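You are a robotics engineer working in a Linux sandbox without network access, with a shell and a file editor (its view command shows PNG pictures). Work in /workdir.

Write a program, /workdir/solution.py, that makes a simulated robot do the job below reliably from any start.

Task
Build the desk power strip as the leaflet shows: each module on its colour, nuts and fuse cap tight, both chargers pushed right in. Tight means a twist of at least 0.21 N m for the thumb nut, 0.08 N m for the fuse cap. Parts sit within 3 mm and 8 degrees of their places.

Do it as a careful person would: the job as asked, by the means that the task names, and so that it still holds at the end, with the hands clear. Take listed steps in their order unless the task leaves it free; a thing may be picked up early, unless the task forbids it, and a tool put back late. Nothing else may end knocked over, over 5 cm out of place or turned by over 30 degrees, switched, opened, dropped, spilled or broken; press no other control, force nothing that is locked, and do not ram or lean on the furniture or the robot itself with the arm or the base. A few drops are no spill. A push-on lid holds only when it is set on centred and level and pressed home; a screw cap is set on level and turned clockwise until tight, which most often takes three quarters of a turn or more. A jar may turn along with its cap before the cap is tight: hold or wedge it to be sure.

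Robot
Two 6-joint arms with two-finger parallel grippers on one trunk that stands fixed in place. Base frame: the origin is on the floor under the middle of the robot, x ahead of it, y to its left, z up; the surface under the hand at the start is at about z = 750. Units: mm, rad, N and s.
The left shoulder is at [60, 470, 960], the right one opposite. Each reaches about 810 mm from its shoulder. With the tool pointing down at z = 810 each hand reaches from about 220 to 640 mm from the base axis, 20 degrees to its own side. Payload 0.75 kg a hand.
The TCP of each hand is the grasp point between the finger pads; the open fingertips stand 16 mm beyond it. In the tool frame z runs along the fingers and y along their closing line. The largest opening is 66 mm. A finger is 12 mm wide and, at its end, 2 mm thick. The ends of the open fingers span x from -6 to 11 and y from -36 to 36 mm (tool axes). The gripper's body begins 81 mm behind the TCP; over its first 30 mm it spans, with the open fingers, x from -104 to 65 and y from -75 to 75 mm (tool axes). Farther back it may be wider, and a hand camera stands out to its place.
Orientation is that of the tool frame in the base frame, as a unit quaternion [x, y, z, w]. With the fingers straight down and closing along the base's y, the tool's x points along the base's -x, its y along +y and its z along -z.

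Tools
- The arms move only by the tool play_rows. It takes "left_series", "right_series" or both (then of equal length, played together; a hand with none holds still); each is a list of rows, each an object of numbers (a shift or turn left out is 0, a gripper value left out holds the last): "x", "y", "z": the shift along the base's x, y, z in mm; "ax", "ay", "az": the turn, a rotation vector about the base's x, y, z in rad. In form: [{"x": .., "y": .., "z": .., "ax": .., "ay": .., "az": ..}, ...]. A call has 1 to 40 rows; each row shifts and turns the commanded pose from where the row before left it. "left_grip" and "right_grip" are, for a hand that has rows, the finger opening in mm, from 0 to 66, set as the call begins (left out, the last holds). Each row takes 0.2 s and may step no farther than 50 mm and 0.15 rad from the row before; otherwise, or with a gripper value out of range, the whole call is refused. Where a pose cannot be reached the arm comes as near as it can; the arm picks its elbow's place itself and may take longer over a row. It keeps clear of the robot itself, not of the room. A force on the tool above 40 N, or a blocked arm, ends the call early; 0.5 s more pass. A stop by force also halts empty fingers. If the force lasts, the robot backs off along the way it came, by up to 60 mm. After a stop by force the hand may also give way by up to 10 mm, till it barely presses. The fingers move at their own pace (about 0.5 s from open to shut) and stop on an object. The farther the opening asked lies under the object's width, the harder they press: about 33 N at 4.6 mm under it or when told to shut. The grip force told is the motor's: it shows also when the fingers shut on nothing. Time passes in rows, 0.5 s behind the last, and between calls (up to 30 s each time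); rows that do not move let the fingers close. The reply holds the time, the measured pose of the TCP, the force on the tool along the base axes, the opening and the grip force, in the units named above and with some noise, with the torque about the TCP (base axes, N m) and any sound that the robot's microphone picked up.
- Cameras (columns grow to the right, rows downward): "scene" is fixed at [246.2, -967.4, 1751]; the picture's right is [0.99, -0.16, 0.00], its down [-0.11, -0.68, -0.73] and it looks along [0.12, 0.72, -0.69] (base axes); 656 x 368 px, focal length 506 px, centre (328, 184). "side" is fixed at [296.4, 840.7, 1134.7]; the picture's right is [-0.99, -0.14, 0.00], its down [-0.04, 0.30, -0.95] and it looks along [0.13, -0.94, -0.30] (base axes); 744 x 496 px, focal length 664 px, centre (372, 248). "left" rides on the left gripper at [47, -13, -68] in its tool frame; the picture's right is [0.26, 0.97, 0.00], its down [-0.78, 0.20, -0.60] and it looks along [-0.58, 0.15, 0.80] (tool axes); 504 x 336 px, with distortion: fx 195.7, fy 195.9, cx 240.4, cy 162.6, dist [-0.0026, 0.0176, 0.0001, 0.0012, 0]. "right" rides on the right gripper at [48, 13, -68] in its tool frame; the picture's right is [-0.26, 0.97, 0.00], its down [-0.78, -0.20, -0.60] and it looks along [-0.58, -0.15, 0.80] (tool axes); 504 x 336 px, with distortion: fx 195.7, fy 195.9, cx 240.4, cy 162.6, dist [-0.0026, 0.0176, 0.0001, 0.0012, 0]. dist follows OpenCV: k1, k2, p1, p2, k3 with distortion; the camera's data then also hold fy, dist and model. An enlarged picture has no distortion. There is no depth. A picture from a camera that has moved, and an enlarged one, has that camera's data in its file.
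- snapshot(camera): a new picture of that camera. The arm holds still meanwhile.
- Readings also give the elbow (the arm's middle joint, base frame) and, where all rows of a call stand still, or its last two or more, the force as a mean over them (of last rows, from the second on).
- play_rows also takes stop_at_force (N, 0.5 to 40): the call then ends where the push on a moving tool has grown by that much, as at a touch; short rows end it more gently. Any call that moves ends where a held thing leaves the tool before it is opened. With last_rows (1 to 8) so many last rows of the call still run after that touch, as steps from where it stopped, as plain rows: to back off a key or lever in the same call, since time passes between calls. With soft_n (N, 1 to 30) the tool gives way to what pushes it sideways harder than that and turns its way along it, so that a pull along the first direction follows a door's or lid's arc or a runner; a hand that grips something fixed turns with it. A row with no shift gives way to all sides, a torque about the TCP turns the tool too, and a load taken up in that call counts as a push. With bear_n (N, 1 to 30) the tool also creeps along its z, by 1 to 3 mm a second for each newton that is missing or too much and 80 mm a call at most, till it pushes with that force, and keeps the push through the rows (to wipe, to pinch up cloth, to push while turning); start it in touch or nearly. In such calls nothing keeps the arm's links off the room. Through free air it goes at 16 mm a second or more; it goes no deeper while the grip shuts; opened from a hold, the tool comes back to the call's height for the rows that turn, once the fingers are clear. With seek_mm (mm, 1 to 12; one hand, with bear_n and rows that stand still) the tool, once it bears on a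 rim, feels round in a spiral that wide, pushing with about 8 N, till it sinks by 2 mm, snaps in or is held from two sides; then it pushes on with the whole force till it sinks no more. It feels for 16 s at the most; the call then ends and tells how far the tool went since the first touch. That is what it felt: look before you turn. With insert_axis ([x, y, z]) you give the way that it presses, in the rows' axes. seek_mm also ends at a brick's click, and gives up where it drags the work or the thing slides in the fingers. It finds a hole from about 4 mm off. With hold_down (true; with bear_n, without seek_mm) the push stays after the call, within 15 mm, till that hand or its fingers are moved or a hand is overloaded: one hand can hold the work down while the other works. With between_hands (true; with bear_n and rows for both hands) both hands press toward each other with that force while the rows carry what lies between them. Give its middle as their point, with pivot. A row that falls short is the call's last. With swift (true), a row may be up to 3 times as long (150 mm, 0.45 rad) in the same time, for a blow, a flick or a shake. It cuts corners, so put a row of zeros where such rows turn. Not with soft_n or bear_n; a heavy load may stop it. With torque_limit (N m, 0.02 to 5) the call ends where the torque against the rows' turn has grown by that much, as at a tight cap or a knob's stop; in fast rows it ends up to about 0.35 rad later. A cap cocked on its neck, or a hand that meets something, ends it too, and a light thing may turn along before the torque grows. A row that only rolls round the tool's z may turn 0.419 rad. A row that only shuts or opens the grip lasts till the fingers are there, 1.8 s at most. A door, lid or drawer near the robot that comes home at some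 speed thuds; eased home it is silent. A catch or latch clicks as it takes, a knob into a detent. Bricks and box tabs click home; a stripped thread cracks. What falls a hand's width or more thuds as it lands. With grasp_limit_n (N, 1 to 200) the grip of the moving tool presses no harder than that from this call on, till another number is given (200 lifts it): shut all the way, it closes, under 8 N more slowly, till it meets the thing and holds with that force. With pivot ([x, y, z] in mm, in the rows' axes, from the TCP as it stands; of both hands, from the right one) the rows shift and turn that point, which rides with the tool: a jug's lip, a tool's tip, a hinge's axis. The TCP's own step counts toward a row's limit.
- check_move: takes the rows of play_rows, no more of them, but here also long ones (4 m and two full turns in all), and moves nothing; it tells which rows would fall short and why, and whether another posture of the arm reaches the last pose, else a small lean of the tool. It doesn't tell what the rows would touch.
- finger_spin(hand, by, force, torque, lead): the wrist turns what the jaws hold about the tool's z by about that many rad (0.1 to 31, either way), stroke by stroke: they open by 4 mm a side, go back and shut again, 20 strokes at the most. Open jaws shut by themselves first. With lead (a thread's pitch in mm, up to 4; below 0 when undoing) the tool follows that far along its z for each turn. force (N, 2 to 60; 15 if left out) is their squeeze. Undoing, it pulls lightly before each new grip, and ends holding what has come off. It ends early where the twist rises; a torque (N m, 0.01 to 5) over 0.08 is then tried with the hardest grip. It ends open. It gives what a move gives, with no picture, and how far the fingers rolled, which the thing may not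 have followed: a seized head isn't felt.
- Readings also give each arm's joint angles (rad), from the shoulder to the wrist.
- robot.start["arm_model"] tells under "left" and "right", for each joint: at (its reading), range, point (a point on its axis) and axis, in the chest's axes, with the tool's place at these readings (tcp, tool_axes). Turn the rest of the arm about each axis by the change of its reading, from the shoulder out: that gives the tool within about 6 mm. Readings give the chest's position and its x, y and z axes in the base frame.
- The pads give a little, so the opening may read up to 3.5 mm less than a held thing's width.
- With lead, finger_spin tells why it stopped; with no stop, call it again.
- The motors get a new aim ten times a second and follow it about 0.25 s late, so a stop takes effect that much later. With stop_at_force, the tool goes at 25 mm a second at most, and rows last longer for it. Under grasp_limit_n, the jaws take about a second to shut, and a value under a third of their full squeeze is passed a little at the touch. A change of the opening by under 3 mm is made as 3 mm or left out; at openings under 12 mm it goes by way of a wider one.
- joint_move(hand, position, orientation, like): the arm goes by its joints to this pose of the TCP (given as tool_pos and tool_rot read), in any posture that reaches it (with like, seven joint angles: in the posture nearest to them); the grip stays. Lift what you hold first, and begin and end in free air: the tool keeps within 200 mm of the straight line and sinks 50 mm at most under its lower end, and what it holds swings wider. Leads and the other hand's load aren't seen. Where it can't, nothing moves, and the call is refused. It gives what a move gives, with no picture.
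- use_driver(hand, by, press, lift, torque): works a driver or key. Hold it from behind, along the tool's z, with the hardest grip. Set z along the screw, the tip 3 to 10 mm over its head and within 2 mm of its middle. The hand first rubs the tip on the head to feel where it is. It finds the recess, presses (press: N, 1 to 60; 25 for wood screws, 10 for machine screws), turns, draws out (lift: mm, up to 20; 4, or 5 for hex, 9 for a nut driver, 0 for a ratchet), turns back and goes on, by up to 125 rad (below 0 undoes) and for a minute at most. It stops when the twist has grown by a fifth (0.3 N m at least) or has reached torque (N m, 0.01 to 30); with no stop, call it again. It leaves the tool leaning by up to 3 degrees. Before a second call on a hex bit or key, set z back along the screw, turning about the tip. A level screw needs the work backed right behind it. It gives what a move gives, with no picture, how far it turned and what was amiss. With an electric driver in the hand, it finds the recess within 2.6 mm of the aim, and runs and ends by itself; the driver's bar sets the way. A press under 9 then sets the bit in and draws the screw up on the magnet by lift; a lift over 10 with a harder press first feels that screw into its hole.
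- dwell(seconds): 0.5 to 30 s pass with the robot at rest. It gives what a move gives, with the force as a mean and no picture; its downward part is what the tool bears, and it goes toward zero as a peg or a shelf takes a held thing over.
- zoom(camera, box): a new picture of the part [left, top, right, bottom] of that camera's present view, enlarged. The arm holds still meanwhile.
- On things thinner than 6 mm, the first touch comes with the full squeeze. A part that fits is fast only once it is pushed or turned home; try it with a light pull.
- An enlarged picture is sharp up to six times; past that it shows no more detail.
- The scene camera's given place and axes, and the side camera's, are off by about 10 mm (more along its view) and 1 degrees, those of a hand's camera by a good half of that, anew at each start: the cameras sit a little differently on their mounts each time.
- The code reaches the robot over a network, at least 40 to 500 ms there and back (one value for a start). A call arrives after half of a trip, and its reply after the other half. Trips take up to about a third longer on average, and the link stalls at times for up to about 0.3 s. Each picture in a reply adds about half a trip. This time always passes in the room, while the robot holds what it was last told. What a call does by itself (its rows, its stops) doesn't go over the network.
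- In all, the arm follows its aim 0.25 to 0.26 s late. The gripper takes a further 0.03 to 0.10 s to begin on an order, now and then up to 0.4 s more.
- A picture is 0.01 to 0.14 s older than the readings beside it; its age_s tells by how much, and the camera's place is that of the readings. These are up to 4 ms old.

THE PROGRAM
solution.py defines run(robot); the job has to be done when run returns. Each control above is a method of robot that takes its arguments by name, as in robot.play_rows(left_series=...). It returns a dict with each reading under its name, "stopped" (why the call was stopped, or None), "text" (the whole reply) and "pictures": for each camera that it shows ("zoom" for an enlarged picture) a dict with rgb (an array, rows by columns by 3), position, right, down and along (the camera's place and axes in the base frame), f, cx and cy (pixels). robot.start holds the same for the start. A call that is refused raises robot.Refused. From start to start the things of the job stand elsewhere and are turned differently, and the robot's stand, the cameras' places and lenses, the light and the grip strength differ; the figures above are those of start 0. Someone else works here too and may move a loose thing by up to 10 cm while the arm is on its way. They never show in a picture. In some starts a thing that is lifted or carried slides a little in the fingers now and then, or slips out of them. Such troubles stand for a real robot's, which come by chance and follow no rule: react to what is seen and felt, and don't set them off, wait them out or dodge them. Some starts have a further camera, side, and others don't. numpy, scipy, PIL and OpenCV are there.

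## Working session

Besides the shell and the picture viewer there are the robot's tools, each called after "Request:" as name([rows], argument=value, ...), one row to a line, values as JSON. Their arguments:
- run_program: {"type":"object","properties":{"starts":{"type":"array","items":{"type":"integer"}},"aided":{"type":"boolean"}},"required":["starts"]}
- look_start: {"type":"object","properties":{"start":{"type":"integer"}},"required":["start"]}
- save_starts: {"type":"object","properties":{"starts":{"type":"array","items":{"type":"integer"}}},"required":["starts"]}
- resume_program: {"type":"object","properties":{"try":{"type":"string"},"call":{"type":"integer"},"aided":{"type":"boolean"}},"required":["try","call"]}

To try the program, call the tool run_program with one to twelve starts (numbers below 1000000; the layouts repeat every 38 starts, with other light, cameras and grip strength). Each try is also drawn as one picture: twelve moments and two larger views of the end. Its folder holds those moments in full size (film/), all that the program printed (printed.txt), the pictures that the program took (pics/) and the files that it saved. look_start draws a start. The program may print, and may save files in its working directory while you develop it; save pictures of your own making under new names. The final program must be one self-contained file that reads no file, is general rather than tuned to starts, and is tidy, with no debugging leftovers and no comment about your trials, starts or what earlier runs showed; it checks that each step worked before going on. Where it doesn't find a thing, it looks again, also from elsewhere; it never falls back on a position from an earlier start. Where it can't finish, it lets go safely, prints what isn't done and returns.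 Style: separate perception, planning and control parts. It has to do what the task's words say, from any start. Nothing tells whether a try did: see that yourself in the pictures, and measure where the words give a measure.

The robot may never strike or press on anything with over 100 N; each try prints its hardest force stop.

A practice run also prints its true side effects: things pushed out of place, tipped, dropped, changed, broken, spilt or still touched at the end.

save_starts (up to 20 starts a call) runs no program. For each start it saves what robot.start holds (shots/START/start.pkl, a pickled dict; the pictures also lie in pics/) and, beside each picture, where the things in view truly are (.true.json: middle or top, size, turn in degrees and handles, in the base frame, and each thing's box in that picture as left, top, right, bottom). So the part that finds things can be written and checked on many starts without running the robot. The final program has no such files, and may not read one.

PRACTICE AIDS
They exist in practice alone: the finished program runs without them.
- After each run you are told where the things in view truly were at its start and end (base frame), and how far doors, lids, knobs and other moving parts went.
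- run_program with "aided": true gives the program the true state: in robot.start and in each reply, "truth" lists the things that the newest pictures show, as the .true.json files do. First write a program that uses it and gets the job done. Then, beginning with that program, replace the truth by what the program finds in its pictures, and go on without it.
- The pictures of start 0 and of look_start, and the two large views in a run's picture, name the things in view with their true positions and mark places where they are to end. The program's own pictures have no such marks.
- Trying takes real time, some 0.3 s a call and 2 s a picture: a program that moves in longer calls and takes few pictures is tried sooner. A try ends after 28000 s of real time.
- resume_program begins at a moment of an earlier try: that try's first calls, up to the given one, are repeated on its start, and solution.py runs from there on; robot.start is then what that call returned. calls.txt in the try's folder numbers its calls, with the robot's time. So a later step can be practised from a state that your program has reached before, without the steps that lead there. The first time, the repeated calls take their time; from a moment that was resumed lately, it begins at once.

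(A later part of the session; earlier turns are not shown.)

Request:
run_program(starts=[118,120,123,124,129,135,136,138,139,140,142,144], aided=false)

```text
start 118: the program ran to its end; ended at 1713 s after 747 calls; force stops 0; side effects: none; picture: runs/034_start118/film.png
truly, at the start (base frame, mm): strip housing middle [438.0, -10.0, 788.0], turned -91.0 degrees; fuse module middle [377.0, 265.0, 780.0], turned 26.0 degrees; switch module middle [303.0, -57.0, 774.0], turned -73.0 degrees; socket module middle [519.0, 345.0, 773.0], turned -152.0 degrees; socket module middle [265.0, 67.0, 773.0], turned -101.0 degrees; charging module middle [468.0, 276.0, 773.0], turned -88.0 degrees; network module middle [433.0, 393.0, 772.0], turned 7.0 degrees; cover frame middle [533.0, -15.0, 762.0], turned -91.0 degrees; fuse middle [409.0, -283.0, 772.0], turned -91.0 degrees; thumb nut middle [300.0, 201.0, 764.0], turned 41.0 degrees; phone charger middle [494.0, -284.0, 785.0], turned -91.0 degrees; thumb nut middle [330.0, -197.0, 764.0], turned -91.0 degrees; phone charger middle [468.0, -409.0, 769.0], turned -90.0 degrees; fuse cap middle [389.0, -351.0, 769.0], turned 0.0 degrees; green parts board middle [403.0, -13.0, 761.0], turned -91.0 degrees; leaflet middle [720.0, 19.0, 883.0], turned -88.0 degrees
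truly, at the end (base frame, mm): strip housing middle [441.0, -10.0, 788.0], turned -90.0 degrees; fuse module middle [442.0, 127.0, 794.0], turned 90.0 degrees; switch module middle [442.0, 71.0, 788.0], turned -90.0 degrees; socket module middle [442.0, 14.0, 787.0], turned 90.0 degrees; socket module middle [441.0, -41.0, 787.0], turned -90.0 degrees; charging module middle [441.0, -97.0, 787.0], turned -90.0 degrees; network module middle [441.0, -153.0, 787.0], turned -90.0 degrees; cover frame middle [442.0, -14.0, 796.0], turned -90.0 degrees; fuse middle [442.0, 127.0, 820.0], turned 74.0 degrees; thumb nut middle [442.0, 182.0, 810.0], turned 15.0 degrees; phone charger middle [441.0, -41.0, 817.0], turned -90.0 degrees; thumb nut middle [440.0, -208.0, 810.0], turned -163.0 degrees; phone charger middle [442.0, 14.0, 817.0], turned 90.0 degrees; fuse cap middle [442.0, 127.0, 823.0], turned 117.0 degrees; cloth middle [521.0, -735.0, 752.0], its own corners [[391.0, -540.0, 751.0], [440.0, -554.0, 751.0], [745.0, -760.0, 751.0], [731.0, -678.0, 751.0]], 54% lying open
The power strip is built.
calls 747 cpu 71

start 120: the program ran to its end; ended at 1622 s after 838 calls; force stops 0; side effects: none; picture: runs/034_start120/film.png
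truly, at the start (base frame, mm): strip housing middle [485.0, 84.0, 788.0], turned -89.0 degrees; fuse module middle [454.0, 350.0, 780.0], turned -93.0 degrees; switch module middle [318.0, -27.0, 774.0], turned -24.0 degrees; socket module middle [624.0, 472.0, 771.0], turned -32.0 degrees; socket module middle [408.0, 147.0, 773.0], turned 156.0 degrees; charging module middle [539.0, 352.0, 773.0], turned -89.0 degrees; network module middle [431.0, 413.0, 773.0], turned 95.0 degrees; cover frame middle [580.0, 83.0, 762.0], turned -89.0 degrees; fuse middle [466.0, -190.0, 772.0], turned -89.0 degrees; thumb nut middle [344.0, 323.0, 764.0], turned 122.0 degrees; phone charger middle [551.0, -188.0, 785.0], turned -89.0 degrees; thumb nut middle [320.0, -91.0, 764.0], turned -47.0 degrees; phone charger middle [552.0, -263.0, 785.0], turned -89.0 degrees; fuse cap middle [497.0, -307.0, 769.0], turned 166.0 degrees; cloth middle [571.0, -636.0, 752.0], its own corners [[440.0, -440.0, 751.0], [490.0, -454.0, 751.0], [794.0, -661.0, 751.0], [781.0, -578.0, 751.0]], 54% lying open
truly, at the end (base frame, mm): strip housing middle [490.0, 87.0, 788.0], turned -89.0 degrees; fuse module middle [488.0, 223.0, 794.0], turned -89.0 degrees; switch module middle [489.0, 167.0, 788.0], turned 91.0 degrees; socket module middle [491.0, 55.0, 787.0], turned -89.0 degrees; socket module middle [490.0, 111.0, 787.0], turned 91.0 degrees; charging module middle [492.0, -1.0, 787.0], turned 91.0 degrees; network module middle [493.0, -57.0, 787.0], turned -89.0 degrees; cover frame middle [491.0, 83.0, 796.0], turned -89.0 degrees; fuse middle [488.0, 223.0, 820.0], turned 91.0 degrees; thumb nut middle [487.0, 278.0, 810.0], turned 76.0 degrees; phone charger middle [491.0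, 55.0, 818.0], turned -89.0 degrees; thumb nut middle [494.0, -112.0, 810.0], turned -125.0 degrees; phone charger middle [491.0, 111.0, 818.0], turned 91.0 degrees; fuse cap middle [488.0, 223.0, 823.0], turned 60.0 degrees; cloth middle [571.0, -636.0, 752.0], its own corners [[440.0, -440.0, 751.0], [490.0, -454.0, 751.0], [794.0, -661.0, 751.0], [781.0, -578.0, 751.0]], 54% lying open
truly, parts that move: spray trigger turns from 0 (shut) to 19 (open) degrees: -0 at the start, -0 to -0 on the way, -0 at the end
The power strip is built.
calls 838 cpu 86

start 123: the program ran to its end; ended at 1867 s after 888 calls; force stops 1, the hardest at 40 N; side effects: none; picture: runs/034_start123/film.png
truly, at the start (base frame, mm): strip housing middle [483.0, -97.0, 788.0], turned -91.0 degrees; fuse module middle [502.0, 165.0, 780.0], turned -164.0 degrees; switch module middle [311.0, -197.0, 774.0], turned -58.0 degrees; socket module middle [603.0, 272.0, 773.0], turned -9.0 degrees; socket module middle [382.0, -38.0, 773.0], turned 61.0 degrees; charging module middle [601.0, 156.0, 773.0], turned 65.0 degrees; network module middle [432.0, 204.0, 773.0], turned -78.0 degrees; cover frame middle [578.0, -102.0, 762.0], turned -91.0 degrees; fuse middle [455.0, -370.0, 772.0], turned -91.0 degrees; thumb nut middle [324.0, 67.0, 764.0], turned -135.0 degrees; phone charger middle [540.0, -371.0, 785.0], turned -91.0 degrees; thumb nut middle [385.0, -245.0, 764.0], turned 152.0 degrees; phone charger middle [572.0, -480.0, 769.0], turned 6.0 degrees; fuse cap middle [469.0, -490.0, 769.0], turned 137.0 degrees; green parts board middle [448.0, -100.0, 761.0], turned -91.0 degrees
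truly, at the end (base frame, mm): strip housing middle [484.0, -100.0, 788.0], turned -90.0 degrees; fuse module middle [483.0, 36.0, 794.0], turned -90.0 degrees; switch module middle [484.0, -19.0, 788.0], turned 90.0 degrees; socket module middle [484.0, -75.0, 787.0], turned -90.0 degrees; socket module middle [484.0, -131.0, 787.0], turned 90.0 degrees; charging module middle [484.0, -187.0, 787.0], turned 90.0 degrees; network module middle [485.0, -243.0, 787.0], turned -90.0 degrees; cover frame middle [484.0, -104.0, 796.0], turned -89.0 degrees; fuse middle [484.0, 37.0, 820.0], turned 150.0 degrees; thumb nut middle [483.0, 91.0, 810.0], turned -155.0 degrees; phone charger middle [485.0, -131.0, 817.0], turned -90.0 degrees; thumb nut middle [485.0, -299.0, 810.0], turned 77.0 degrees; phone charger middle [485.0, -75.0, 818.0], turned 90.0 degrees; fuse cap middle [483.0, 36.0, 823.0], turned -27.0 degrees
truly, parts that move: spray trigger turns from 0 (shut) to 19 (open) degrees: -0 at the start, -0 to -0 on the way, -0 at the end
The power strip is built.
calls 888 cpu 62

start 124: the program ran to its end; ended at 1420 s after 716 calls; force stops 0; side effects: none; picture: runs/034_start124/film.png
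truly, at the start (base frame, mm): strip housing middle [440.0, 93.0, 788.0], turned -90.0 degrees; fuse module middle [424.0, 374.0, 780.0], turned 158.0 degrees; switch module middle [293.0, -1.0, 774.0], turned 99.0 degrees; socket module middle [531.0, 484.0, 773.0], turned -18.0 degrees; socket module middle [283.0, 157.0, 773.0], turned -158.0 degrees; charging module middle [501.0, 379.0, 773.0], turned -116.0 degrees; network module middle [367.0, 499.0, 771.0], turned 17.0 degrees; cover frame middle [535.0, 90.0, 762.0], turned -90.0 degrees; fuse middle [415.0, -180.0, 772.0], turned -90.0 degrees; thumb nut middle [322.0, 257.0, 764.0], turned -133.0 degrees; phone charger middle [500.0, -180.0, 785.0], turned -90.0 degrees; thumb nut middle [263.0, -80.0, 764.0], turned -124.0 degrees; phone charger middle [476.0, -317.0, 768.0], turned -90.0 degrees; fuse cap middle [379.0, -309.0, 769.0], turned -168.0 degrees; green parts board middle [405.0, 90.0, 761.0], turned -90.0 degrees
truly, at the end (base frame, mm): strip housing middle [443.0, 94.0, 788.0], turned -91.0 degrees; fuse module middle [445.0, 230.0, 794.0], turned 89.0 degrees; switch module middle [445.0, 174.0, 788.0], turned 89.0 degrees; socket module middle [443.0, 62.0, 787.0], turned -91.0 degrees; socket module middle [444.0, 118.0, 787.0], turned -91.0 degrees; charging module middle [442.0, 6.0, 787.0], turned -91.0 degrees; network module middle [441.0, -50.0, 787.0], turned 89.0 degrees; cover frame middle [444.0, 89.0, 796.0], turned -91.0 degrees; fuse middle [445.0, 230.0, 820.0], turned 99.0 degrees; thumb nut middle [446.0, 285.0, 810.0], turned -168.0 degrees; phone charger middle [443.0, 62.0, 818.0], turned -91.0 degrees; thumb nut middle [440.0, -105.0, 810.0], turned 157.0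 degrees; phone charger middle [445.0, 118.0, 817.0], turned -91.0 degrees; fuse cap middle [445.0, 230.0, 823.0], turned 44.0 degrees; cloth middle [521.0, -636.0, 752.0], its own corners [[390.0, -440.0, 751.0], [440.0, -454.0, 751.0], [744.0, -661.0, 751.0], [731.0, -578.0, 751.0]], 54% lying open
truly, parts that move: spray trigger turns from 0 (shut) to 19 (open) degrees: -0 at the start, -0 to -0 on the way, -0 at the end
The power strip is built.
calls 716 cpu 74

start 129: the program ran to its end; ended at 1497 s after 760 calls; force stops 0; side effects: none; picture: runs/034_start129/film.png
truly, at the start (base frame, mm): strip housing middle [487.0, 19.0, 788.0], turned -89.0 degrees; fuse module middle [459.0, 286.0, 780.0], turned -93.0 degrees; switch module middle [323.0, -48.0, 774.0], turned 96.0 degrees; socket module middle [625.0, 377.0, 772.0], turned -39.0 degrees; socket module middle [327.0, 73.0, 773.0], turned -177.0 degrees; charging module middle [591.0, 273.0, 773.0], turned 89.0 degrees; network module middle [474.0, 368.0, 773.0], turned -95.0 degrees; cover frame middle [582.0, 17.0, 762.0], turned -89.0 degrees; fuse middle [464.0, -254.0, 772.0], turned -89.0 degrees; thumb nut middle [399.0, 182.0, 764.0], turned -137.0 degrees; phone charger middle [549.0, -254.0, 785.0], turned -89.0 degrees; thumb nut middle [375.0, -126.0, 764.0], turned 166.0 degrees; phone charger middle [533.0, -373.0, 770.0], turned -90.0 degrees; fuse cap middle [434.0, -366.0, 769.0], turned -164.0 degrees; green parts board middle [452.0, 16.0, 761.0], turned -89.0 degrees
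truly, at the end (base frame, mm): strip housing middle [490.0, 21.0, 788.0], turned -89.0 degrees; fuse module middle [489.0, 157.0, 794.0], turned -90.0 degrees; switch module middle [490.0, 102.0, 788.0], turned 90.0 degrees; socket module middle [491.0, -10.0, 787.0], turned -89.0 degrees; socket module middle [490.0, 45.0, 787.0], turned -89.0 degrees; charging module middle [492.0, -66.0, 787.0], turned 91.0 degrees; network module middle [492.0, -123.0, 787.0], turned -90.0 degrees; cover frame middle [491.0, 17.0, 796.0], turned -89.0 degrees; fuse middle [489.0, 158.0, 820.0], turned 80.0 degrees; thumb nut middle [488.0, 212.0, 810.0], turned 177.0 degrees; phone charger middle [491.0, -10.0, 817.0], turned -89.0 degrees; thumb nut middle [492.0, -178.0, 810.0], turned 100.0 degrees; phone charger middle [491.0, 45.0, 817.0], turned -89.0 degrees; fuse cap middle [489.0, 157.0, 823.0], turned 43.0 degrees; cloth middle [571.0, -735.0, 752.0], its own corners [[441.0, -540.0, 751.0], [490.0, -554.0, 751.0], [795.0, -760.0, 751.0], [781.0, -678.0, 751.0]], 54% lying open
truly, parts that move: spray trigger turns from 0 (shut) to 19 (open) degrees: -0 at the start, -0 to -0 on the way, -0 at the end
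The power strip is built.
calls 760 cpu 81

start 135: the program ran to its end; ended at 1712 s after 777 calls; force stops 0; side effects: none; picture: runs/034_start135/film.png
truly, at the start (base frame, mm): strip housing middle [448.0, -4.0, 788.0], turned -90.0 degrees; fuse module middle [366.0, 261.0, 780.0], turned -58.0 degrees; switch module middle [286.0, -103.0, 774.0], turned 18.0 degrees; socket module middle [539.0, 357.0, 773.0], turned 112.0 degrees; socket module middle [266.0, 84.0, 773.0], turned 133.0 degrees; charging module middle [476.0, 270.0, 773.0], turned 164.0 degrees; network module middle [411.0, 379.0, 773.0], turned 36.0 degrees; cover frame middle [543.0, -7.0, 762.0], turned -90.0 degrees; fuse middle [424.0, -278.0, 772.0], turned -90.0 degrees; thumb nut middle [319.0, 156.0, 764.0], turned -106.0 degrees; phone charger middle [509.0, -277.0, 785.0], turned -90.0 degrees; thumb nut middle [298.0, -187.0, 764.0], turned -92.0 degrees; phone charger middle [558.0, -353.0, 771.0], turned 0.0 degrees; fuse cap middle [489.0, -466.0, 763.0], turned 112.0 degrees; green parts board middle [413.0, -8.0, 761.0], turned -90.0 degrees; leaflet middle [716.0, 28.0, 883.0], turned -91.0 degrees
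truly, at the end (base frame, mm): strip housing middle [453.0, -5.0, 788.0], turned -90.0 degrees; fuse module middle [454.0, 132.0, 794.0], turned -91.0 degrees; switch module middle [454.0, 76.0, 788.0], turned 90.0 degrees; socket module middle [453.0, 20.0, 787.0], turned 90.0 degrees; socket module middle [453.0, -36.0, 787.0], turned 90.0 degrees; charging module middle [452.0, -92.0, 787.0], turned 90.0 degrees; network module middle [452.0, -148.0, 787.0], turned -90.0 degrees; cover frame middle [453.0, -7.0, 796.0], turned -90.0 degrees; fuse middle [454.0, 131.0, 820.0], turned 75.0 degrees; thumb nut middle [454.0, 187.0, 810.0], turned -161.0 degrees; phone charger middle [454.0, -36.0, 817.0], turned -90.0 degrees; thumb nut middle [451.0, -203.0, 810.0], turned -179.0 degrees; phone charger middle [454.0, 20.0, 817.0], turned -90.0 degrees; fuse cap middle [454.0, 132.0, 823.0], turned -80.0 degrees; cloth middle [521.0, -736.0, 752.0], its own corners [[390.0, -540.0, 751.0], [440.0, -554.0, 751.0], [744.0, -761.0, 751.0], [731.0, -678.0, 751.0]], 54% lying open; paper ball middle [530.0, 811.0, 766.0], turned -90.0 degrees
truly, parts that move: spray trigger turns from 0 (shut) to 19 (open) degrees: -0 at the start, -0 to -0 on the way, -0 at the end
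The power strip is built.
calls 777 cpu 74

start 136: the program ran to its end; ended at 1863 s after 810 calls; force stops 0; side effects: none; picture: runs/034_start136/film.png
truly, at the start (base frame, mm): strip housing middle [488.0, -5.0, 788.0], turned -89.0 degrees; fuse module middle [473.0, 284.0, 780.0], turned -117.0 degrees; switch module middle [362.0, -36.0, 774.0], turned 158.0 degrees; socket module middle [548.0, 370.0, 773.0], turned 20.0 degrees; socket module middle [384.0, 116.0, 773.0], turned -167.0 degrees; charging module middle [550.0, 294.0, 773.0], turned -29.0 degrees; network module middle [464.0, 361.0, 773.0], turned 100.0 degrees; cover frame middle [583.0, -6.0, 762.0], turned -89.0 degrees; fuse middle [468.0, -279.0, 772.0], turned -89.0 degrees; thumb nut middle [311.0, 138.0, 764.0], turned -18.0 degrees; phone charger middle [507.0, -268.0, 769.0], turned 32.0 degrees; thumb nut middle [288.0, -142.0, 764.0], turned -75.0 degrees; phone charger middle [514.0, -393.0, 769.0], turned -76.0 degrees; fuse cap middle [454.0, -378.0, 769.0], turned -141.0 degrees; green parts board middle [453.0, -9.0, 761.0], turned -89.0 degrees; leaflet middle [761.0, 13.0, 883.0], turned -91.0 degrees
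truly, at the end (base frame, mm): strip housing middle [489.0, -6.0, 788.0], turned -89.0 degrees; fuse module middle [486.0, 131.0, 794.0], turned -89.0 degrees; switch module middle [487.0, 75.0, 788.0], turned 91.0 degrees; socket module middle [490.0, -37.0, 787.0], turned -89.0 degrees; socket module middle [489.0, 19.0, 787.0], turned -89.0 degrees; charging module middle [491.0, -93.0, 787.0], turned -89.0 degrees; network module middle [492.0, -149.0, 787.0], turned 91.0 degrees; cover frame middle [490.0, -8.0, 796.0], turned -89.0 degrees; fuse middle [485.0, 131.0, 820.0], turned 74.0 degrees; thumb nut middle [485.0, 185.0, 810.0], turned -56.0 degrees; phone charger middle [491.0, -37.0, 817.0], turned -89.0 degrees; thumb nut middle [493.0, -204.0, 810.0], turned -151.0 degrees; phone charger middle [489.0, 19.0, 817.0], turned -89.0 degrees; fuse cap middle [486.0, 131.0, 823.0], turned 78.0 degrees; cloth middle [571.0, -735.0, 752.0], its own corners [[441.0, -540.0, 751.0], [490.0, -554.0, 751.0], [795.0, -760.0, 751.0], [781.0, -678.0, 751.0]], 54% lying open
truly, parts that move: spray trigger turns from 0 (shut) to 19 (open) degrees: -0 at the start, -0 to -0 on the way, -0 at the end
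Trying again: the network module is not where it was.
The power strip is built.
calls 810 cpu 96

start 138: the program ran to its end; ended at 3754 s after 1237 calls; force stops 0; side effects: none; picture: runs/034_start138/film.png
truly, at the start (base frame, mm): strip housing middle [490.0, 43.0, 788.0], turned -90.0 degrees; fuse module middle [434.0, 320.0, 780.0], turned -135.0 degrees; switch module middle [318.0, -63.0, 774.0], turned 121.0 degrees; socket module middle [541.0, 453.0, 771.0], turned -134.0 degrees; socket module middle [292.0, 138.0, 773.0], turned 107.0 degrees; charging module middle [522.0, 305.0, 773.0], turned -164.0 degrees; network module middle [444.0, 396.0, 773.0], turned 145.0 degrees; cover frame middle [585.0, 40.0, 762.0], turned -90.0 degrees; fuse middle [465.0, -230.0, 772.0], turned -90.0 degrees; thumb nut middle [328.0, 248.0, 764.0], turned 65.0 degrees; phone charger middle [550.0, -230.0, 785.0], turned -90.0 degrees; thumb nut middle [308.0, -146.0, 764.0], turned -131.0 degrees; phone charger middle [538.0, -352.0, 769.0], turned -101.0 degrees; fuse cap middle [435.0, -339.0, 769.0], turned -90.0 degrees; green parts board middle [455.0, 40.0, 761.0], turned -90.0 degrees
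truly, at the end (base frame, mm): strip housing middle [491.0, 45.0, 788.0], turned -90.0 degrees; fuse module middle [491.0, 182.0, 794.0], turned -90.0 degrees; switch module middle [490.0, 126.0, 788.0], turned 90.0 degrees; socket module middle [492.0, 14.0, 787.0], turned 90.0 degrees; socket module middle [491.0, 70.0, 787.0], turned 90.0 degrees; charging module middle [492.0, -42.0, 787.0], turned 90.0 degrees; network module middle [493.0, -98.0, 787.0], turned 91.0 degrees; cover frame middle [492.0, 43.0, 796.0], turned -89.0 degrees; fuse middle [491.0, 182.0, 820.0], turned -180.0 degrees; thumb nut middle [490.0, 237.0, 810.0], turned 29.0 degrees; phone charger middle [493.0, 14.0, 817.0], turned -90.0 degrees; thumb nut middle [493.0, -153.0, 810.0], turned 153.0 degrees; phone charger middle [492.0, 70.0, 818.0], turned -90.0 degrees; fuse cap middle [491.0, 182.0, 823.0], turned 45.0 degrees; cloth middle [571.0, -685.0, 752.0], its own corners [[441.0, -490.0, 751.0], [490.0, -504.0, 751.0], [795.0, -710.0, 751.0], [781.0, -628.0, 751.0]], 54% lying open
truly, parts that move: spray trigger turns from 0 (shut) to 19 (open) degrees: -0 at the start, -0 to -0 on the way, -0 at the end; spray nozzle turns from 0 (shut) to 90 (open) degrees: 0 at the start, 0 to 0 on the way, 0 at the end
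Trying again: the cap is not to be found.
Trying again: the cap is not to be found.
Trying again: the cap's open end is not to be made out.
The power strip is built.
calls 1237 cpu 1400

start 139: the program ran to its end; ended at 1640 s after 845 calls; force stops 1, the hardest at 40 N; side effects: none; picture: runs/034_start139/film.png
truly, at the start (base frame, mm): strip housing middle [529.0, -45.0, 788.0], turned -89.0 degrees; fuse module middle [474.0, 233.0, 780.0], turned -64.0 degrees; switch module middle [431.0, -77.0, 774.0], turned 126.0 degrees; socket module middle [653.0, 329.0, 773.0], turned -140.0 degrees; socket module middle [378.0, 7.0, 773.0], turned 85.0 degrees; charging module middle [668.0, 221.0, 772.0], turned 84.0 degrees; network module middle [575.0, 255.0, 773.0], turned 167.0 degrees; cover frame middle [624.0, -47.0, 762.0], turned -89.0 degrees; fuse middle [509.0, -319.0, 772.0], turned -89.0 degrees; thumb nut middle [457.0, 150.0, 764.0], turned 57.0 degrees; phone charger middle [594.0, -317.0, 785.0], turned -89.0 degrees; thumb nut middle [343.0, -190.0, 764.0], turned 48.0 degrees; phone charger middle [585.0, -432.0, 769.0], turned -70.0 degrees; fuse cap middle [488.0, -412.0, 769.0], turned -175.0 degrees; green parts board middle [494.0, -49.0, 761.0], turned -89.0 degrees
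truly, at the end (base frame, mm): strip housing middle [531.0, -45.0, 788.0], turned -88.0 degrees; fuse module middle [527.0, 92.0, 794.0], turned -88.0 degrees; switch module middle [529.0, 36.0, 788.0], turned 92.0 degrees; socket module middle [531.0, -20.0, 787.0], turned 92.0 degrees; socket module middle [533.0, -76.0, 787.0], turned 92.0 degrees; charging module middle [535.0, -132.0, 787.0], turned -88.0 degrees; network module middle [537.0, -188.0, 787.0], turned 92.0 degrees; cover frame middle [533.0, -49.0, 796.0], turned -88.0 degrees; fuse middle [526.0, 92.0, 820.0], turned -23.0 degrees; thumb nut middle [524.0, 147.0, 810.0], turned 45.0 degrees; phone charger middle [531.0, -20.0, 817.0], turned -88.0 degrees; thumb nut middle [539.0, -243.0, 810.0], turned -22.0 degrees; phone charger middle [534.0, -76.0, 817.0], turned -88.0 degrees; fuse cap middle [527.0, 92.0, 823.0], turned 46.0 degrees
truly, parts that move: spray trigger turns from 0 (shut) to 19 (open) degrees: -0 at the start, -0 to -0 on the way, -0 at the end
The power strip is built.
calls 845 cpu 79

start 140: the program ran to its end; ended at 2115 s after 937 calls; force stops 0; side effects: none; picture: runs/034_start140/film.png
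truly, at the start (base frame, mm): strip housing middle [491.0, 47.0, 788.0], turned -89.0 degrees; fuse module middle [511.0, 305.0, 780.0], turned -73.0 degrees; switch module middle [319.0, -38.0, 774.0], turned 138.0 degrees; socket module middle [630.0, 398.0, 771.0], turned 176.0 degrees; socket module middle [315.0, 141.0, 773.0], turned 48.0 degrees; charging module middle [588.0, 319.0, 773.0], turned 177.0 degrees; network module middle [555.0, 452.0, 772.0], turned -67.0 degrees; cover frame middle [586.0, 45.0, 762.0], turned -89.0 degrees; fuse middle [472.0, -228.0, 772.0], turned -89.0 degrees; thumb nut middle [372.0, 260.0, 764.0], turned -127.0 degrees; phone charger middle [557.0, -225.0, 785.0], turned -89.0 degrees; thumb nut middle [377.0, -121.0, 764.0], turned 91.0 degrees; phone charger middle [570.0, -347.0, 769.0], turned -100.0 degrees; fuse cap middle [486.0, -306.0, 769.0], turned 83.0 degrees; green parts board middle [456.0, 42.0, 761.0], turned -89.0 degrees
truly, at the end (base frame, mm): strip housing middle [496.0, 46.0, 788.0], turned -88.0 degrees; fuse module middle [491.0, 182.0, 794.0], turned -88.0 degrees; switch module middle [493.0, 126.0, 788.0], turned 92.0 degrees; socket module middle [497.0, 14.0, 787.0], turned 92.0 degrees; socket module middle [495.0, 70.0, 787.0], turned 92.0 degrees; charging module middle [499.0, -42.0, 787.0], turned 92.0 degrees; network module middle [501.0, -98.0, 787.0], turned 92.0 degrees; cover frame middle [497.0, 42.0, 796.0], turned -88.0 degrees; fuse middle [491.0, 182.0, 820.0], turned 92.0 degrees; thumb nut middle [489.0, 238.0, 810.0], turned 171.0 degrees; phone charger middle [498.0, 14.0, 818.0], turned -88.0 degrees; thumb nut middle [503.0, -152.0, 810.0], turned 25.0 degrees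; phone charger middle [496.0, 70.0, 818.0], turned -88.0 degrees; fuse cap middle [491.0, 182.0, 823.0], turned 70.0 degrees; cloth middle [571.0, -685.0, 752.0], its own corners [[441.0, -490.0, 751.0], [490.0, -504.0, 751.0], [795.0, -710.0, 751.0], [781.0, -628.0, 751.0]], 54% lying open
truly, parts that move: spray trigger turns from 0 (shut) to 19 (open) degrees: -0 at the start, -0 to -0 on the way, -0 at the end
Trying again: the charger does not go into its seat.
Trying again: the charger does not go into its seat.
The power strip is built.
calls 937 cpu 115

start 142: the program ran to its end; ended at 1642 s after 810 calls; force stops 0; side effects: none; picture: runs/034_start142/film.png
truly, at the start (base frame, mm): strip housing middle [446.0, -116.0, 788.0], turned -90.0 degrees; fuse module middle [423.0, 151.0, 780.0], turned -94.0 degrees; switch module middle [296.0, -154.0, 774.0], turned 167.0 degrees; socket module middle [491.0, 275.0, 773.0], turned 180.0 degrees; socket module middle [250.0, -75.0, 773.0], turned 15.0 degrees; charging module middle [508.0, 150.0, 773.0], turned -90.0 degrees; network module middle [411.0, 254.0, 773.0], turned -23.0 degrees; cover frame middle [541.0, -120.0, 762.0], turned -90.0 degrees; fuse middle [419.0, -389.0, 772.0], turned -90.0 degrees; thumb nut middle [359.0, 44.0, 764.0], turned 60.0 degrees; phone charger middle [504.0, -390.0, 785.0], turned -90.0 degrees; thumb nut middle [267.0, -252.0, 764.0], turned -74.0 degrees; phone charger middle [504.0, -505.0, 769.0], turned -86.0 degrees; fuse cap middle [383.0, -478.0, 769.0], turned 137.0 degrees; green parts board middle [411.0, -119.0, 761.0], turned -90.0 degrees; leaflet middle [718.0, -24.0, 883.0], turned -92.0 degrees
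truly, at the end (base frame, mm): strip housing middle [450.0, -115.0, 788.0], turned -91.0 degrees; fuse module middle [452.0, 21.0, 794.0], turned -91.0 degrees; switch module middle [451.0, -35.0, 788.0], turned 89.0 degrees; socket module middle [450.0, -147.0, 787.0], turned 89.0 degrees; socket module middle [450.0, -91.0, 787.0], turned -91.0 degrees; charging module middle [449.0, -203.0, 787.0], turned 89.0 degrees; network module middle [448.0, -259.0, 787.0], turned -91.0 degrees; cover frame middle [451.0, -120.0, 796.0], turned -91.0 degrees; thumb nut middle [452.0, 77.0, 810.0], turned 53.0 degrees; phone charger middle [452.0, -91.0, 818.0], turned -91.0 degrees; thumb nut middle [447.0, -313.0, 810.0], turned -136.0 degrees; phone charger middle [450.0, -147.0, 817.0], turned 89.0 degrees; fuse cap middle [452.0, 21.0, 823.0], turned -43.0 degrees; paper ball middle [530.0, 711.0, 766.0], turned -90.0 degrees; spray head middle [766.0, -386.0, 884.0], turned -71.0 degrees; spray trigger middle [776.0, -415.0, 960.0], turned to -0.0 degrees (shut 0.0, open 19.0)
truly, parts that move: spray trigger turns from 0 (shut) to 19 (open) degrees: -0 at the start, -0 to -0 on the way, -0 at the end
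Trying again: the network module is not where it was.
Trying again: the nut has left the left hand.
The power strip is built.
calls 810 cpu 79

start 144: the program ran to its end; ended at 1456 s after 763 calls; force stops 0; side effects: none; picture: runs/034_start144/film.png
truly, at the start (base frame, mm): strip housing middle [438.0, 49.0, 788.0], turned -89.0 degrees; fuse module middle [380.0, 327.0, 780.0], turned 87.0 degrees; switch module middle [248.0, -78.0, 774.0], turned -109.0 degrees; socket module middle [582.0, 409.0, 771.0], turned 126.0 degrees; socket module middle [367.0, 92.0, 773.0], turned -63.0 degrees; charging module middle [476.0, 353.0, 773.0], turned -130.0 degrees; network module middle [440.0, 441.0, 773.0], turned -107.0 degrees; cover frame middle [533.0, 47.0, 762.0], turned -89.0 degrees; fuse middle [416.0, -225.0, 772.0], turned -89.0 degrees; thumb nut middle [320.0, 194.0, 764.0], turned 159.0 degrees; phone charger middle [501.0, -224.0, 785.0], turned -89.0 degrees; thumb nut middle [331.0, -116.0, 764.0], turned 27.0 degrees; phone charger middle [499.0, -347.0, 769.0], turned -79.0 degrees; fuse cap middle [425.0, -387.0, 763.0], turned -90.0 degrees; green parts board middle [403.0, 45.0, 761.0], turned -89.0 degrees
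truly, at the end (base frame, mm): strip housing middle [442.0, 51.0, 788.0], turned -89.0 degrees; fuse module middle [440.0, 188.0, 794.0], turned 90.0 degrees; switch module middle [441.0, 131.0, 788.0], turned -89.0 degrees; socket module middle [442.0, 75.0, 787.0], turned 91.0 degrees; socket module middle [443.0, 20.0, 787.0], turned -89.0 degrees; charging module middle [443.0, -36.0, 787.0], turned -89.0 degrees; network module middle [444.0, -92.0, 787.0], turned -89.0 degrees; cover frame middle [442.0, 48.0, 796.0], turned -90.0 degrees; fuse middle [441.0, 188.0, 820.0], turned -43.0 degrees; thumb nut middle [440.0, 243.0, 810.0], turned 131.0 degrees; phone charger middle [443.0, 20.0, 817.0], turned 91.0 degrees; thumb nut middle [444.0, -147.0, 810.0], turned -33.0 degrees; phone charger middle [442.0, 75.0, 817.0], turned -89.0 degrees; fuse cap middle [440.0, 188.0, 823.0], turned -177.0 degrees; cloth middle [521.0, -685.0, 752.0], its own corners [[391.0, -490.0, 751.0], [440.0, -504.0, 751.0], [745.0, -710.0, 751.0], [731.0, -628.0, 751.0]], 54% lying open
truly, parts that move: spray trigger turns from 0 (shut) to 19 (open) degrees: -0 at the start, -0 to -0 on the way, -0 at the end
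Trying again: the socket module is not where it was.
The power strip is built.
calls 763 cpu 81
```

```bash
cd /workdir; cp -r src src_034
for s in 123 139; do echo == $s; grep -n -B6 -A4 "STOP.*force" runs/034_start$s/dev.txt | cut -c1-170 | head -40; done; for s in 118 120 123 124 129 135 136 138 139 140 142 144; do echo == $s; grep "cinch True" runs/034_start$s/dev.txt | cut -c1-220; done
```

```text
== 123
280-336 SCREW nut left lean 0 5.4 rad
281-342   hold [55.8 -0.4 46.4] lean 0 [-11.2, -9.5, 10.1]
282-345   sight_strip strip l d [ 0.4  0.8 -0.1  0.1  0.  -0.3] sup 0.80 225
283-345   sight_fitted nut l d [ 0.  -0.3 -1.1] sup 0.76 126
284-349   arrive [-0.9  0.  -2.2  0.1  0.3  0. ]
285-350   shut left 28 25.1 30.5
286:351   STOP stopped in row 14 (right hand): the force on the tool passed its limit at 40 N (the readings are from after th []
287-351   turned 0.96 z 54.5 tool off [ 0.5  0.8 -3.2  0.1 -0.5 -0. ] open 25.1 twist -0.04
288-355   arrive [-0.4  0.6 -0.8 -0.4  0.4  0.1]
289-356   shut left 28 26.2 29.4
290-361   cinch False [0.06, 0.07, 0.07, 0.07, 0.09] 25.1 29.9
== 139
281-331   sight_fitted nut l d [-0.5  0.3 -1.9] sup 0.69 129
282-333   arrive [ 0.6  0.3  1.1 -0.1 -0.  -0.1]
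283-334   shut left 28 26.5 32.9
284-336   turned 5.41 z 53.6 tool off [-0.6 -0.8  0.5 -0.4  0.3  0. ] open 26.1 twist 0.11
285-343   arrive [-4.8 -0.9 -5.6  0.5  0.9 -0.6]
286-344   shut left 28 24.2 32.5
287:345   STOP stopped in row 4 (left hand): the force on the tool passed its limit at 40 N (the readings are from after the  []
288-345   turned 0.15 z 53.6 tool off [ 0.1  3.  -7.7  0.4  0.3  0. ] open 24.2 twist -0.01
289-349   arrive [ 1.6 -1.   1.2 -0.3 -0.3  0.4]
290-350   shut left 28 26.1 33.1
291-355   cinch False [-0.01, 0.03, 0.08, -0.0, 0.01] 25.7 33.0
== 118
387   cinch True [0.25, 0.32, 0.3, 0.38, 0.37, 0.39, 0.38] 26.4 33.0
512   cinch True [0.26, 0.35, 0.35, 0.37, 0.34, 0.38, 0.44, 0.49] 25.6 33.0
655   cinch True [0.52] 24.0 33.0
== 120
380   cinch True [0.19, 0.19, 0.33, 0.33, 0.42, 0.4] 25.1 32.1
550   cinch True [0.23, 0.25, 0.26, 0.31, 0.34, 0.48, 0.53] 25.1 31.7
700   cinch True [0.2, 0.17, 0.29, 0.15, 0.22, 0.34] 23.7 31.9
== 123
478   cinch True [0.18, 0.29, 0.21, 0.25, 0.43, 0.45] 25.6 29.6
632   cinch True [0.22, 0.01, 0.26, 0.4, 0.28, 0.44, 0.48] 25.1 29.7
776   cinch True [0.17, 0.36, 0.3] 24.5 30.2
== 124
356   cinch True [0.22, 0.3, 0.38, 0.42, 0.5] 25.2 33.3
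473   cinch True [0.26, 0.33, 0.29, 0.46, 0.55] 26.2 33.1
619   cinch True [0.12, 0.38, 0.48] 23.8 32.9
== 129
394   cinch True [0.21, 0.21, 0.34, 0.39, 0.42] 25.2 28.7
517   cinch True [0.19, 0.3, 0.39, 0.4] 25.0 29.0
660   cinch True [0.17, 0.49] 23.9 28.9
== 135
407   cinch True [0.35, 0.28, 0.33, 0.33, 0.37, 0.26, 0.23, 0.41, 0.32, 0.53, 0.25, 0.14, 0.26, 0.29, 0.34, 0.16, 0.18, 0.31, 0.25, 0.29, 0.23] 9.9 24.6
532   cinch True [0.05, 0.17, 0.32, 0.31, 0.25, 0.41, 0.38] 25.6 24.2
680   cinch True [0.29, 0.16, 0.18, 0.26, 0.33] 24.1 23.8
== 136
433   cinch True [0.23, 0.31, 0.3, 0.28, 0.35, 0.42, 0.39] 25.7 29.9
553   cinch True [0.18, 0.14, 0.08, -0.01, 0.31, 0.25, 0.39, 0.39] 25.1 29.8
697   cinch True [0.22, 0.32] 23.9 30.1
== 138
397   cinch True [0.21, 0.21, 0.27, 0.37, 0.35, 0.44, 0.4] 25.0 32.3
522   cinch True [0.29, 0.29, 0.33, 0.33, 0.45, 0.48] 25.4 32.9
1144   cinch True [0.31, 0.46] 24.4 32.6
== 139
450   cinch True [0.19, 0.28, 0.36, 0.35, 0.31, 0.19, 0.06, 0.05, 0.27, 0.48, 0.63] 25.4 32.5
589   cinch True [0.32, 0.26, 0.11, 0.09, 0.31, 0.37, 0.38, 0.41, 0.46] 25.4 32.3
751   cinch True [0.09, 0.28, 0.41] 24.6 33.2
== 140
419   cinch True [0.28, 0.24, 0.13, -0.01, 0.21, 0.23, 0.27, 0.34, 0.35, 0.22, 0.44, 0.43] 25.2 26.2
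541   cinch True [0.18, 0.23, 0.27, 0.28, 0.27, 0.37, 0.37, 0.38, 0.4, 0.53] 26.1 26.1
689   cinch True [0.17, 0.15, 0.36, 0.51] 24.0 26.2
== 142
444   cinch True [0.23, 0.35, 0.42, 0.37, 0.43, 0.47] 25.7 22.6
561   cinch True [0.0, 0.08, 0.28, 0.3, 0.34, 0.39, 0.42] 25.2 22.2
698   cinch True [0.26, 0.22] 25.0 22.2
== 144
395   cinch True [0.33, 0.27, 0.3, 0.35, 0.45, 0.41] 25.2 33.2
519   cinch True [0.27, 0.3, 0.37, 0.28, 0.41, 0.44] 26.4 33.1
670   cinch True [0.14, 0.26, 0.48] 24.0 32.5
```

View /workdir/runs/034_start142/film.png

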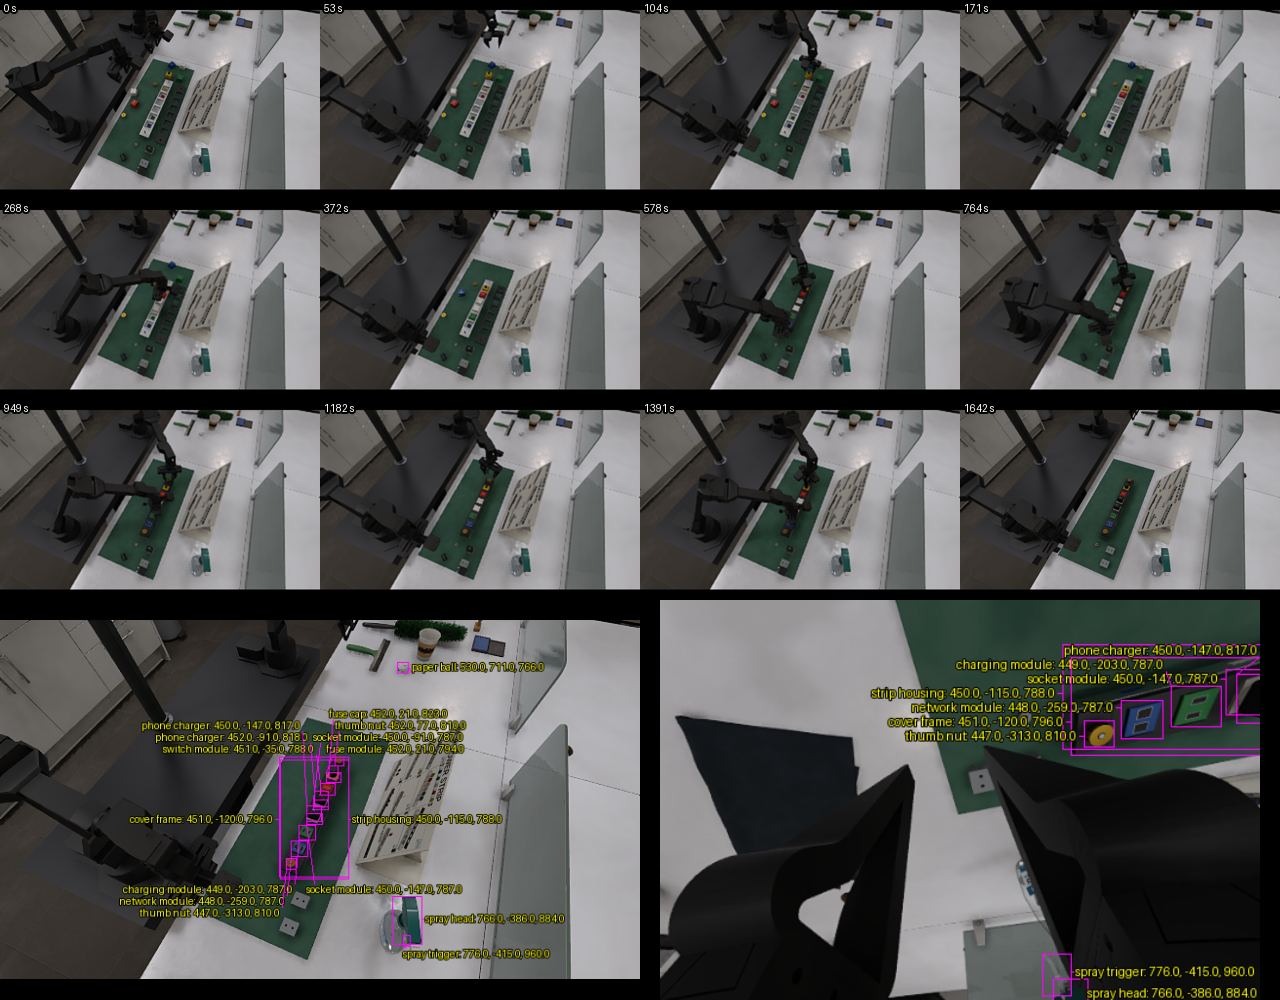

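```bash
cd /workdir; echo == 142; awk '/PLAN fuse [0-9]/{p=1} p&&/PLAN cap/{print;exit} p' runs/034_start142/dev.txt | tail -22 | cut -c1-150; echo == 135; awk '$1>=380 && $1<=414' runs/034_start135/dev.txt | cut -c1-250; echo == 139; awk '$1>=322 && $1<=372' runs/034_start139/dev.txt | cut -c1-150
```

```text
== 142
593   go 66.2 at [-1.2  0.4 67.8] [0.4 0.1 0.3] off 1.3 Fz 1.3
594   go 60.2 at [-0.5 -0.1 59.1] [0.3 0.5 0.1] off 0.5 Fz 1.7
595   go 54.2 at [-0.6 -0.4 54.4] [0.  0.1 0.1] off 0.7 Fz 0.2
596   go 45.5 at [-0.4  1.1 47.7] [0.6 0.2 0.2] off 1.1 Fz 7.7
598   sight_strip strip r d [-0.7 -0.2  0.7 -0.   0.1  0.2] sup 0.64 219
598   sight_strip fuse module r d [ 0.4  0.1 -0.2] sup 0.72 149
598   sight_strip strip l d [ 0.8 -0.6 -0.6 -0.3 -2.1 -0. ] sup 0.67 61
598   sight_strip fuse module l d [0.1 0.5 0.3] sup 0.70 142
598   sight_load fuse r+l d [ 0.2  0.2 -0.6 -2.2  2.9 -0. ] sup 0.87 80
598   go 0.0 at [ 0.1  0.8 47.1] [-2.1 -2.  -0. ] off 0.8 Fz 7.7
602   sight_strip strip r d [-0.5 -0.2  1.1  0.1  0.   0.1] sup 0.62 237
602   sight_fitted fuse r d [ 1.2  0.3 -0.7] sup 0.84 82
602   banding 0.51
602 LOCATE cap
602 INSPECT cap
608   inspect cap score 0.71 [357. -19.  12.] tilt 89
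608 ADOPT 0.71 (array([357., -19.,  12.]), 89)
612   hollowness cap r d [-0.  -0.1 -0.3  0.2  0.3  0. ] sup 0.83 209
612   hollow 0.66
612   hollowness cap r d [ 0.9 -0.4 -1.1 -1.9 -2.5 -0.6] sup 0.49 213
612   hollow 0.03
612 PLAN cap 0 [356 -19  13] pick:r0/w26 pass:l40/w26 seat:l10/w26
== 135
380   shut left 28 26.0 24.4
381   STOP stopped in row 3 (left hand): the torque grew by the amount asked; the commanded pose is now the measured one []
381   turned 0.05 z 47.2 tool off [-0.7  1.1 -0.4  0.1  0.1  0. ] open 25.8 twist 0.02
385   arrive [-0.2 -0.6  0.4 -0.1  0.   0.2]
386   shut left 28 25.2 24.3
407   cinch True [0.35, 0.28, 0.33, 0.33, 0.37, 0.26, 0.23, 0.41, 0.32, 0.53, 0.25, 0.14, 0.26, 0.29, 0.34, 0.16, 0.18, 0.31, 0.25, 0.29, 0.23] 9.9 24.6
== 139
322   sight_strip strip l d [ 0.1  0.1  0.9  0.1  0.4 -0. ] sup 0.77 215
322   sight_fitted nut l d [-0.2  0.6 -1.2] sup 0.79 129
322 SCREW nut left lean 0 5.4 rad
328   hold [111.5   1.4  46.2] lean 0 [1.5, 1.1, 12.7]
331   sight_strip strip l d [ 0.2  1.1  1.2 -0.  -0.1 -0.6] sup 0.67 236
331   sight_fitted nut l d [-0.5  0.3 -1.9] sup 0.69 129
333   arrive [ 0.6  0.3  1.1 -0.1 -0.  -0.1]
334   shut left 28 26.5 32.9
336   turned 5.41 z 53.6 tool off [-0.6 -0.8  0.5 -0.4  0.3  0. ] open 26.1 twist 0.11
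343   arrive [-4.8 -0.9 -5.6  0.5  0.9 -0.6]
344   shut left 28 24.2 32.5
345   STOP stopped in row 4 (left hand): the force on the tool passed its limit at 40 N (the readings are from after the  []
345   turned 0.15 z 53.6 tool off [ 0.1  3.  -7.7  0.4  0.3  0. ] open 24.2 twist -0.01
349   arrive [ 1.6 -1.   1.2 -0.3 -0.3  0.4]
350   shut left 28 26.1 33.1
355   cinch False [-0.01, 0.03, 0.08, -0.0, 0.01] 25.7 33.0
361   arrive [ 0.7 -0.3  0.9  0.2 -0.4 -0.1]
362   shut left 28 25.0 32.5
364   turned 5.40 z 52.4 tool off [ 1.2 -0.3  2.  -0.8 -0.4 -0. ] open 25.0 twist 0.10
369   arrive [-0.4 -1.1  0.7 -0.   0.  -0.1]
370   shut left 28 25.4 33.3
372   turned 5.41 z 51.3 tool off [-0.4 -0.4  0.  -0.6  0.2  0. ] open 25.0 twist 0.05
```

```bash
cd /workdir; echo == 138; awk '$1>=560 && $1<=1090' runs/034_start138/dev.txt | grep -v -E "  cand|sight_|arrive" | cut -c1-130 | head -120
```

```text
== 138
561   witness [-173. -118.  100.]
563   go 0.0 at [-0.4 -1.  95.5] [-0.1 -0.   0.6] off 1.1 Fz 0.6
564   go 78.2 at [ 0.5  1.9 78. ] [ 0.3 -0.3  0.1] off 2.0 Fz 4.4
566   go 0.0 at [ 0.9  1.4 78. ] [ 0.3 -0.1 -0. ] off 1.6 Fz 4.4
567   go 71.2 at [-1.2 -0.6 69.6] [-0.4  0.4  0. ] off 1.3 Fz 1.5
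569   go 0.0 at [-0.7 -0.8 69.4] [-0.5  0.3  0.1] off 1.1 Fz 1.5
570   go 66.2 at [-0.4  0.5 66.4] [-0.1 -0.   0.1] off 0.6 Fz 2.5
571   go 60.2 at [ 0.5  1.2 62.2] [ 0.3 -0.3  0.1] off 1.3 Fz 4.1
572   go 54.2 at [ 0.1  0.9 55.5] [ 0.3 -0.3  0. ] off 0.9 Fz 3.2
573   go 45.5 at [ 0.3  1.1 48.1] [ 0.3 -0.3  0.2] off 1.1 Fz 7.0
575   go 0.0 at [ 0.4  0.6 47.9] [ 0.3 -0.4  0.1] off 0.7 Fz 7.0
579   banding 0.37
579 LOCATE cap
579 INSPECT cap
584   inspect cap score 0.51 [376. -12.  12.] tilt 93
584 SEARCH cap
588 INSPECT cap
592   inspect cap score 0.39 [217.  33.  71.] tilt 125
592 INSPECT cap
596   inspect cap score 0.45 [192.  19.  77.] tilt 93
600   inspect cap score 0.44 [176.  21.  72.] tilt 98
600 ADOPT 0.51 (array([376., -12.,  12.]), 92)
600 PRINT Trying again: the cap is not to be found.
602 CONFIRM fuse
606   banding 0.39
606   side fuse 45 [-139.6    0.7   47.5]
606 LOCATE cap
606 INSPECT cap
611   inspect cap score 0.53 [379. -15.  17.] tilt 83
611 SEARCH cap
615 SEARCH cap
619 INSPECT cap
623   inspect cap score 0.53 [37. 17. 67.] tilt 72
628   inspect cap score 0.43 [22. 30. 65.] tilt 77
628 INSPECT cap
633   inspect cap score 0.20 [267. 135.  25.] tilt 120
633 SEARCH cap
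637 SEARCH cap
641 INSPECT cap
645   inspect cap score 0.55 [21. 12. 69.] tilt 116
650   inspect cap score 0.46 [22. 22. 63.] tilt 104
650 INSPECT cap
654   inspect cap score 0.56 [-69.  17.  63.] tilt 68
654 INSPECT cap
658   inspect cap score 0.48 [21. 21. 65.] tilt 104
658 SEARCH cap
663 INSPECT cap
667   inspect cap score 0.41 [293.  92.  58.] tilt 132
671   inspect cap score 0.46 [275.  92.  64.] tilt 92
671 INSPECT cap
675   inspect cap score 0.44 [91. 16. 65.] tilt 108
675 INSPECT cap
679   inspect cap score 0.42 [148.  25.  61.] tilt 89
679 SEARCH cap
684 INSPECT cap
688   inspect cap score 0.15 [-233. -235.   12.] tilt 45
688 INSPECT cap
692   inspect cap score 0.57 [-68.  18.  66.] tilt 72
692 INSPECT cap
697   inspect cap score 0.38 [36. 18. 62.] tilt 110
697 SEARCH cap
702 INSPECT cap
706   inspect cap score 0.53 [-69.  17.  65.] tilt 106
706 INSPECT cap
710   inspect cap score 0.30 [19. 32. 64.] tilt 66
710 SEARCH cap
714 INSPECT cap
718   inspect cap score 0.45 [-197.    9.   61.] tilt 93
718 SEARCH cap
722 INSPECT cap
727   inspect cap score 0.31 [252.  73.  58.] tilt 55
727 INSPECT cap
731   inspect cap score 0.47 [156.  22.  68.] tilt 87
731 INSPECT cap
735   inspect cap score 0.44 [263. 102.  69.] tilt 86
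739   inspect cap score 0.47 [265.  94.  64.] tilt 87
739 ADOPT 0.57 (array([-68.,  18.,  66.]), 72)
739 PRINT Trying again: the cap is not to be found.
741 CONFIRM fuse
744   banding 0.39
744   side fuse 45 [-139.7    0.8   47.4]
744 LOCATE cap
744 INSPECT cap
749   inspect cap score 0.54 [379. -15.  18.] tilt 83
749 SEARCH cap
753 SEARCH cap
757 SEARCH cap
761 SEARCH cap
765 INSPECT cap
770   inspect cap score 0.61 [-69.  16.  64.] tilt 70
770 INSPECT cap
774   inspect cap score 0.40 [25. 28. 60.] tilt 89
774 INSPECT cap
779   inspect cap score 0.51 [21. 13. 68.] tilt 63
784   inspect cap score 0.51 [21. 22. 64.] tilt 105
784 SEARCH cap
789 INSPECT cap
793   inspect cap score 0.51 [38. 15. 66.] tilt 67
793 INSPECT cap
797   inspect cap score 0.41 [211.  47.  69.] tilt 117
801   inspect cap score 0.42 [214.  27.  69.] tilt 122
801 INSPECT cap
805   inspect cap score 0.46 [157.  22.  64.] tilt 91
805 SEARCH cap
810 INSPECT cap
814   inspect cap score 0.19 [-269. -230.    1.] tilt 88
814 INSPECT cap
818   inspect cap score 0.47 [45. 23. 67.] tilt 88
823   inspect cap score 0.53 [35. 17. 63.] tilt 68
823 INSPECT cap
828   inspect cap score 0.53 [-58.  19.  61.] tilt 72
828 SEARCH cap
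832 INSPECT cap
836   inspect cap score 0.52 [-69.  18.  64.] tilt 106
836 INSPECT cap
840   inspect cap score 0.41 [18. 32. 64.] tilt 68
844   inspect cap score 0.43 [22. 32. 65.] tilt 72
844 INSPECT cap
848   inspect cap score 0.34 [-156.   51.   70.] tilt 135
848 SEARCH cap
```

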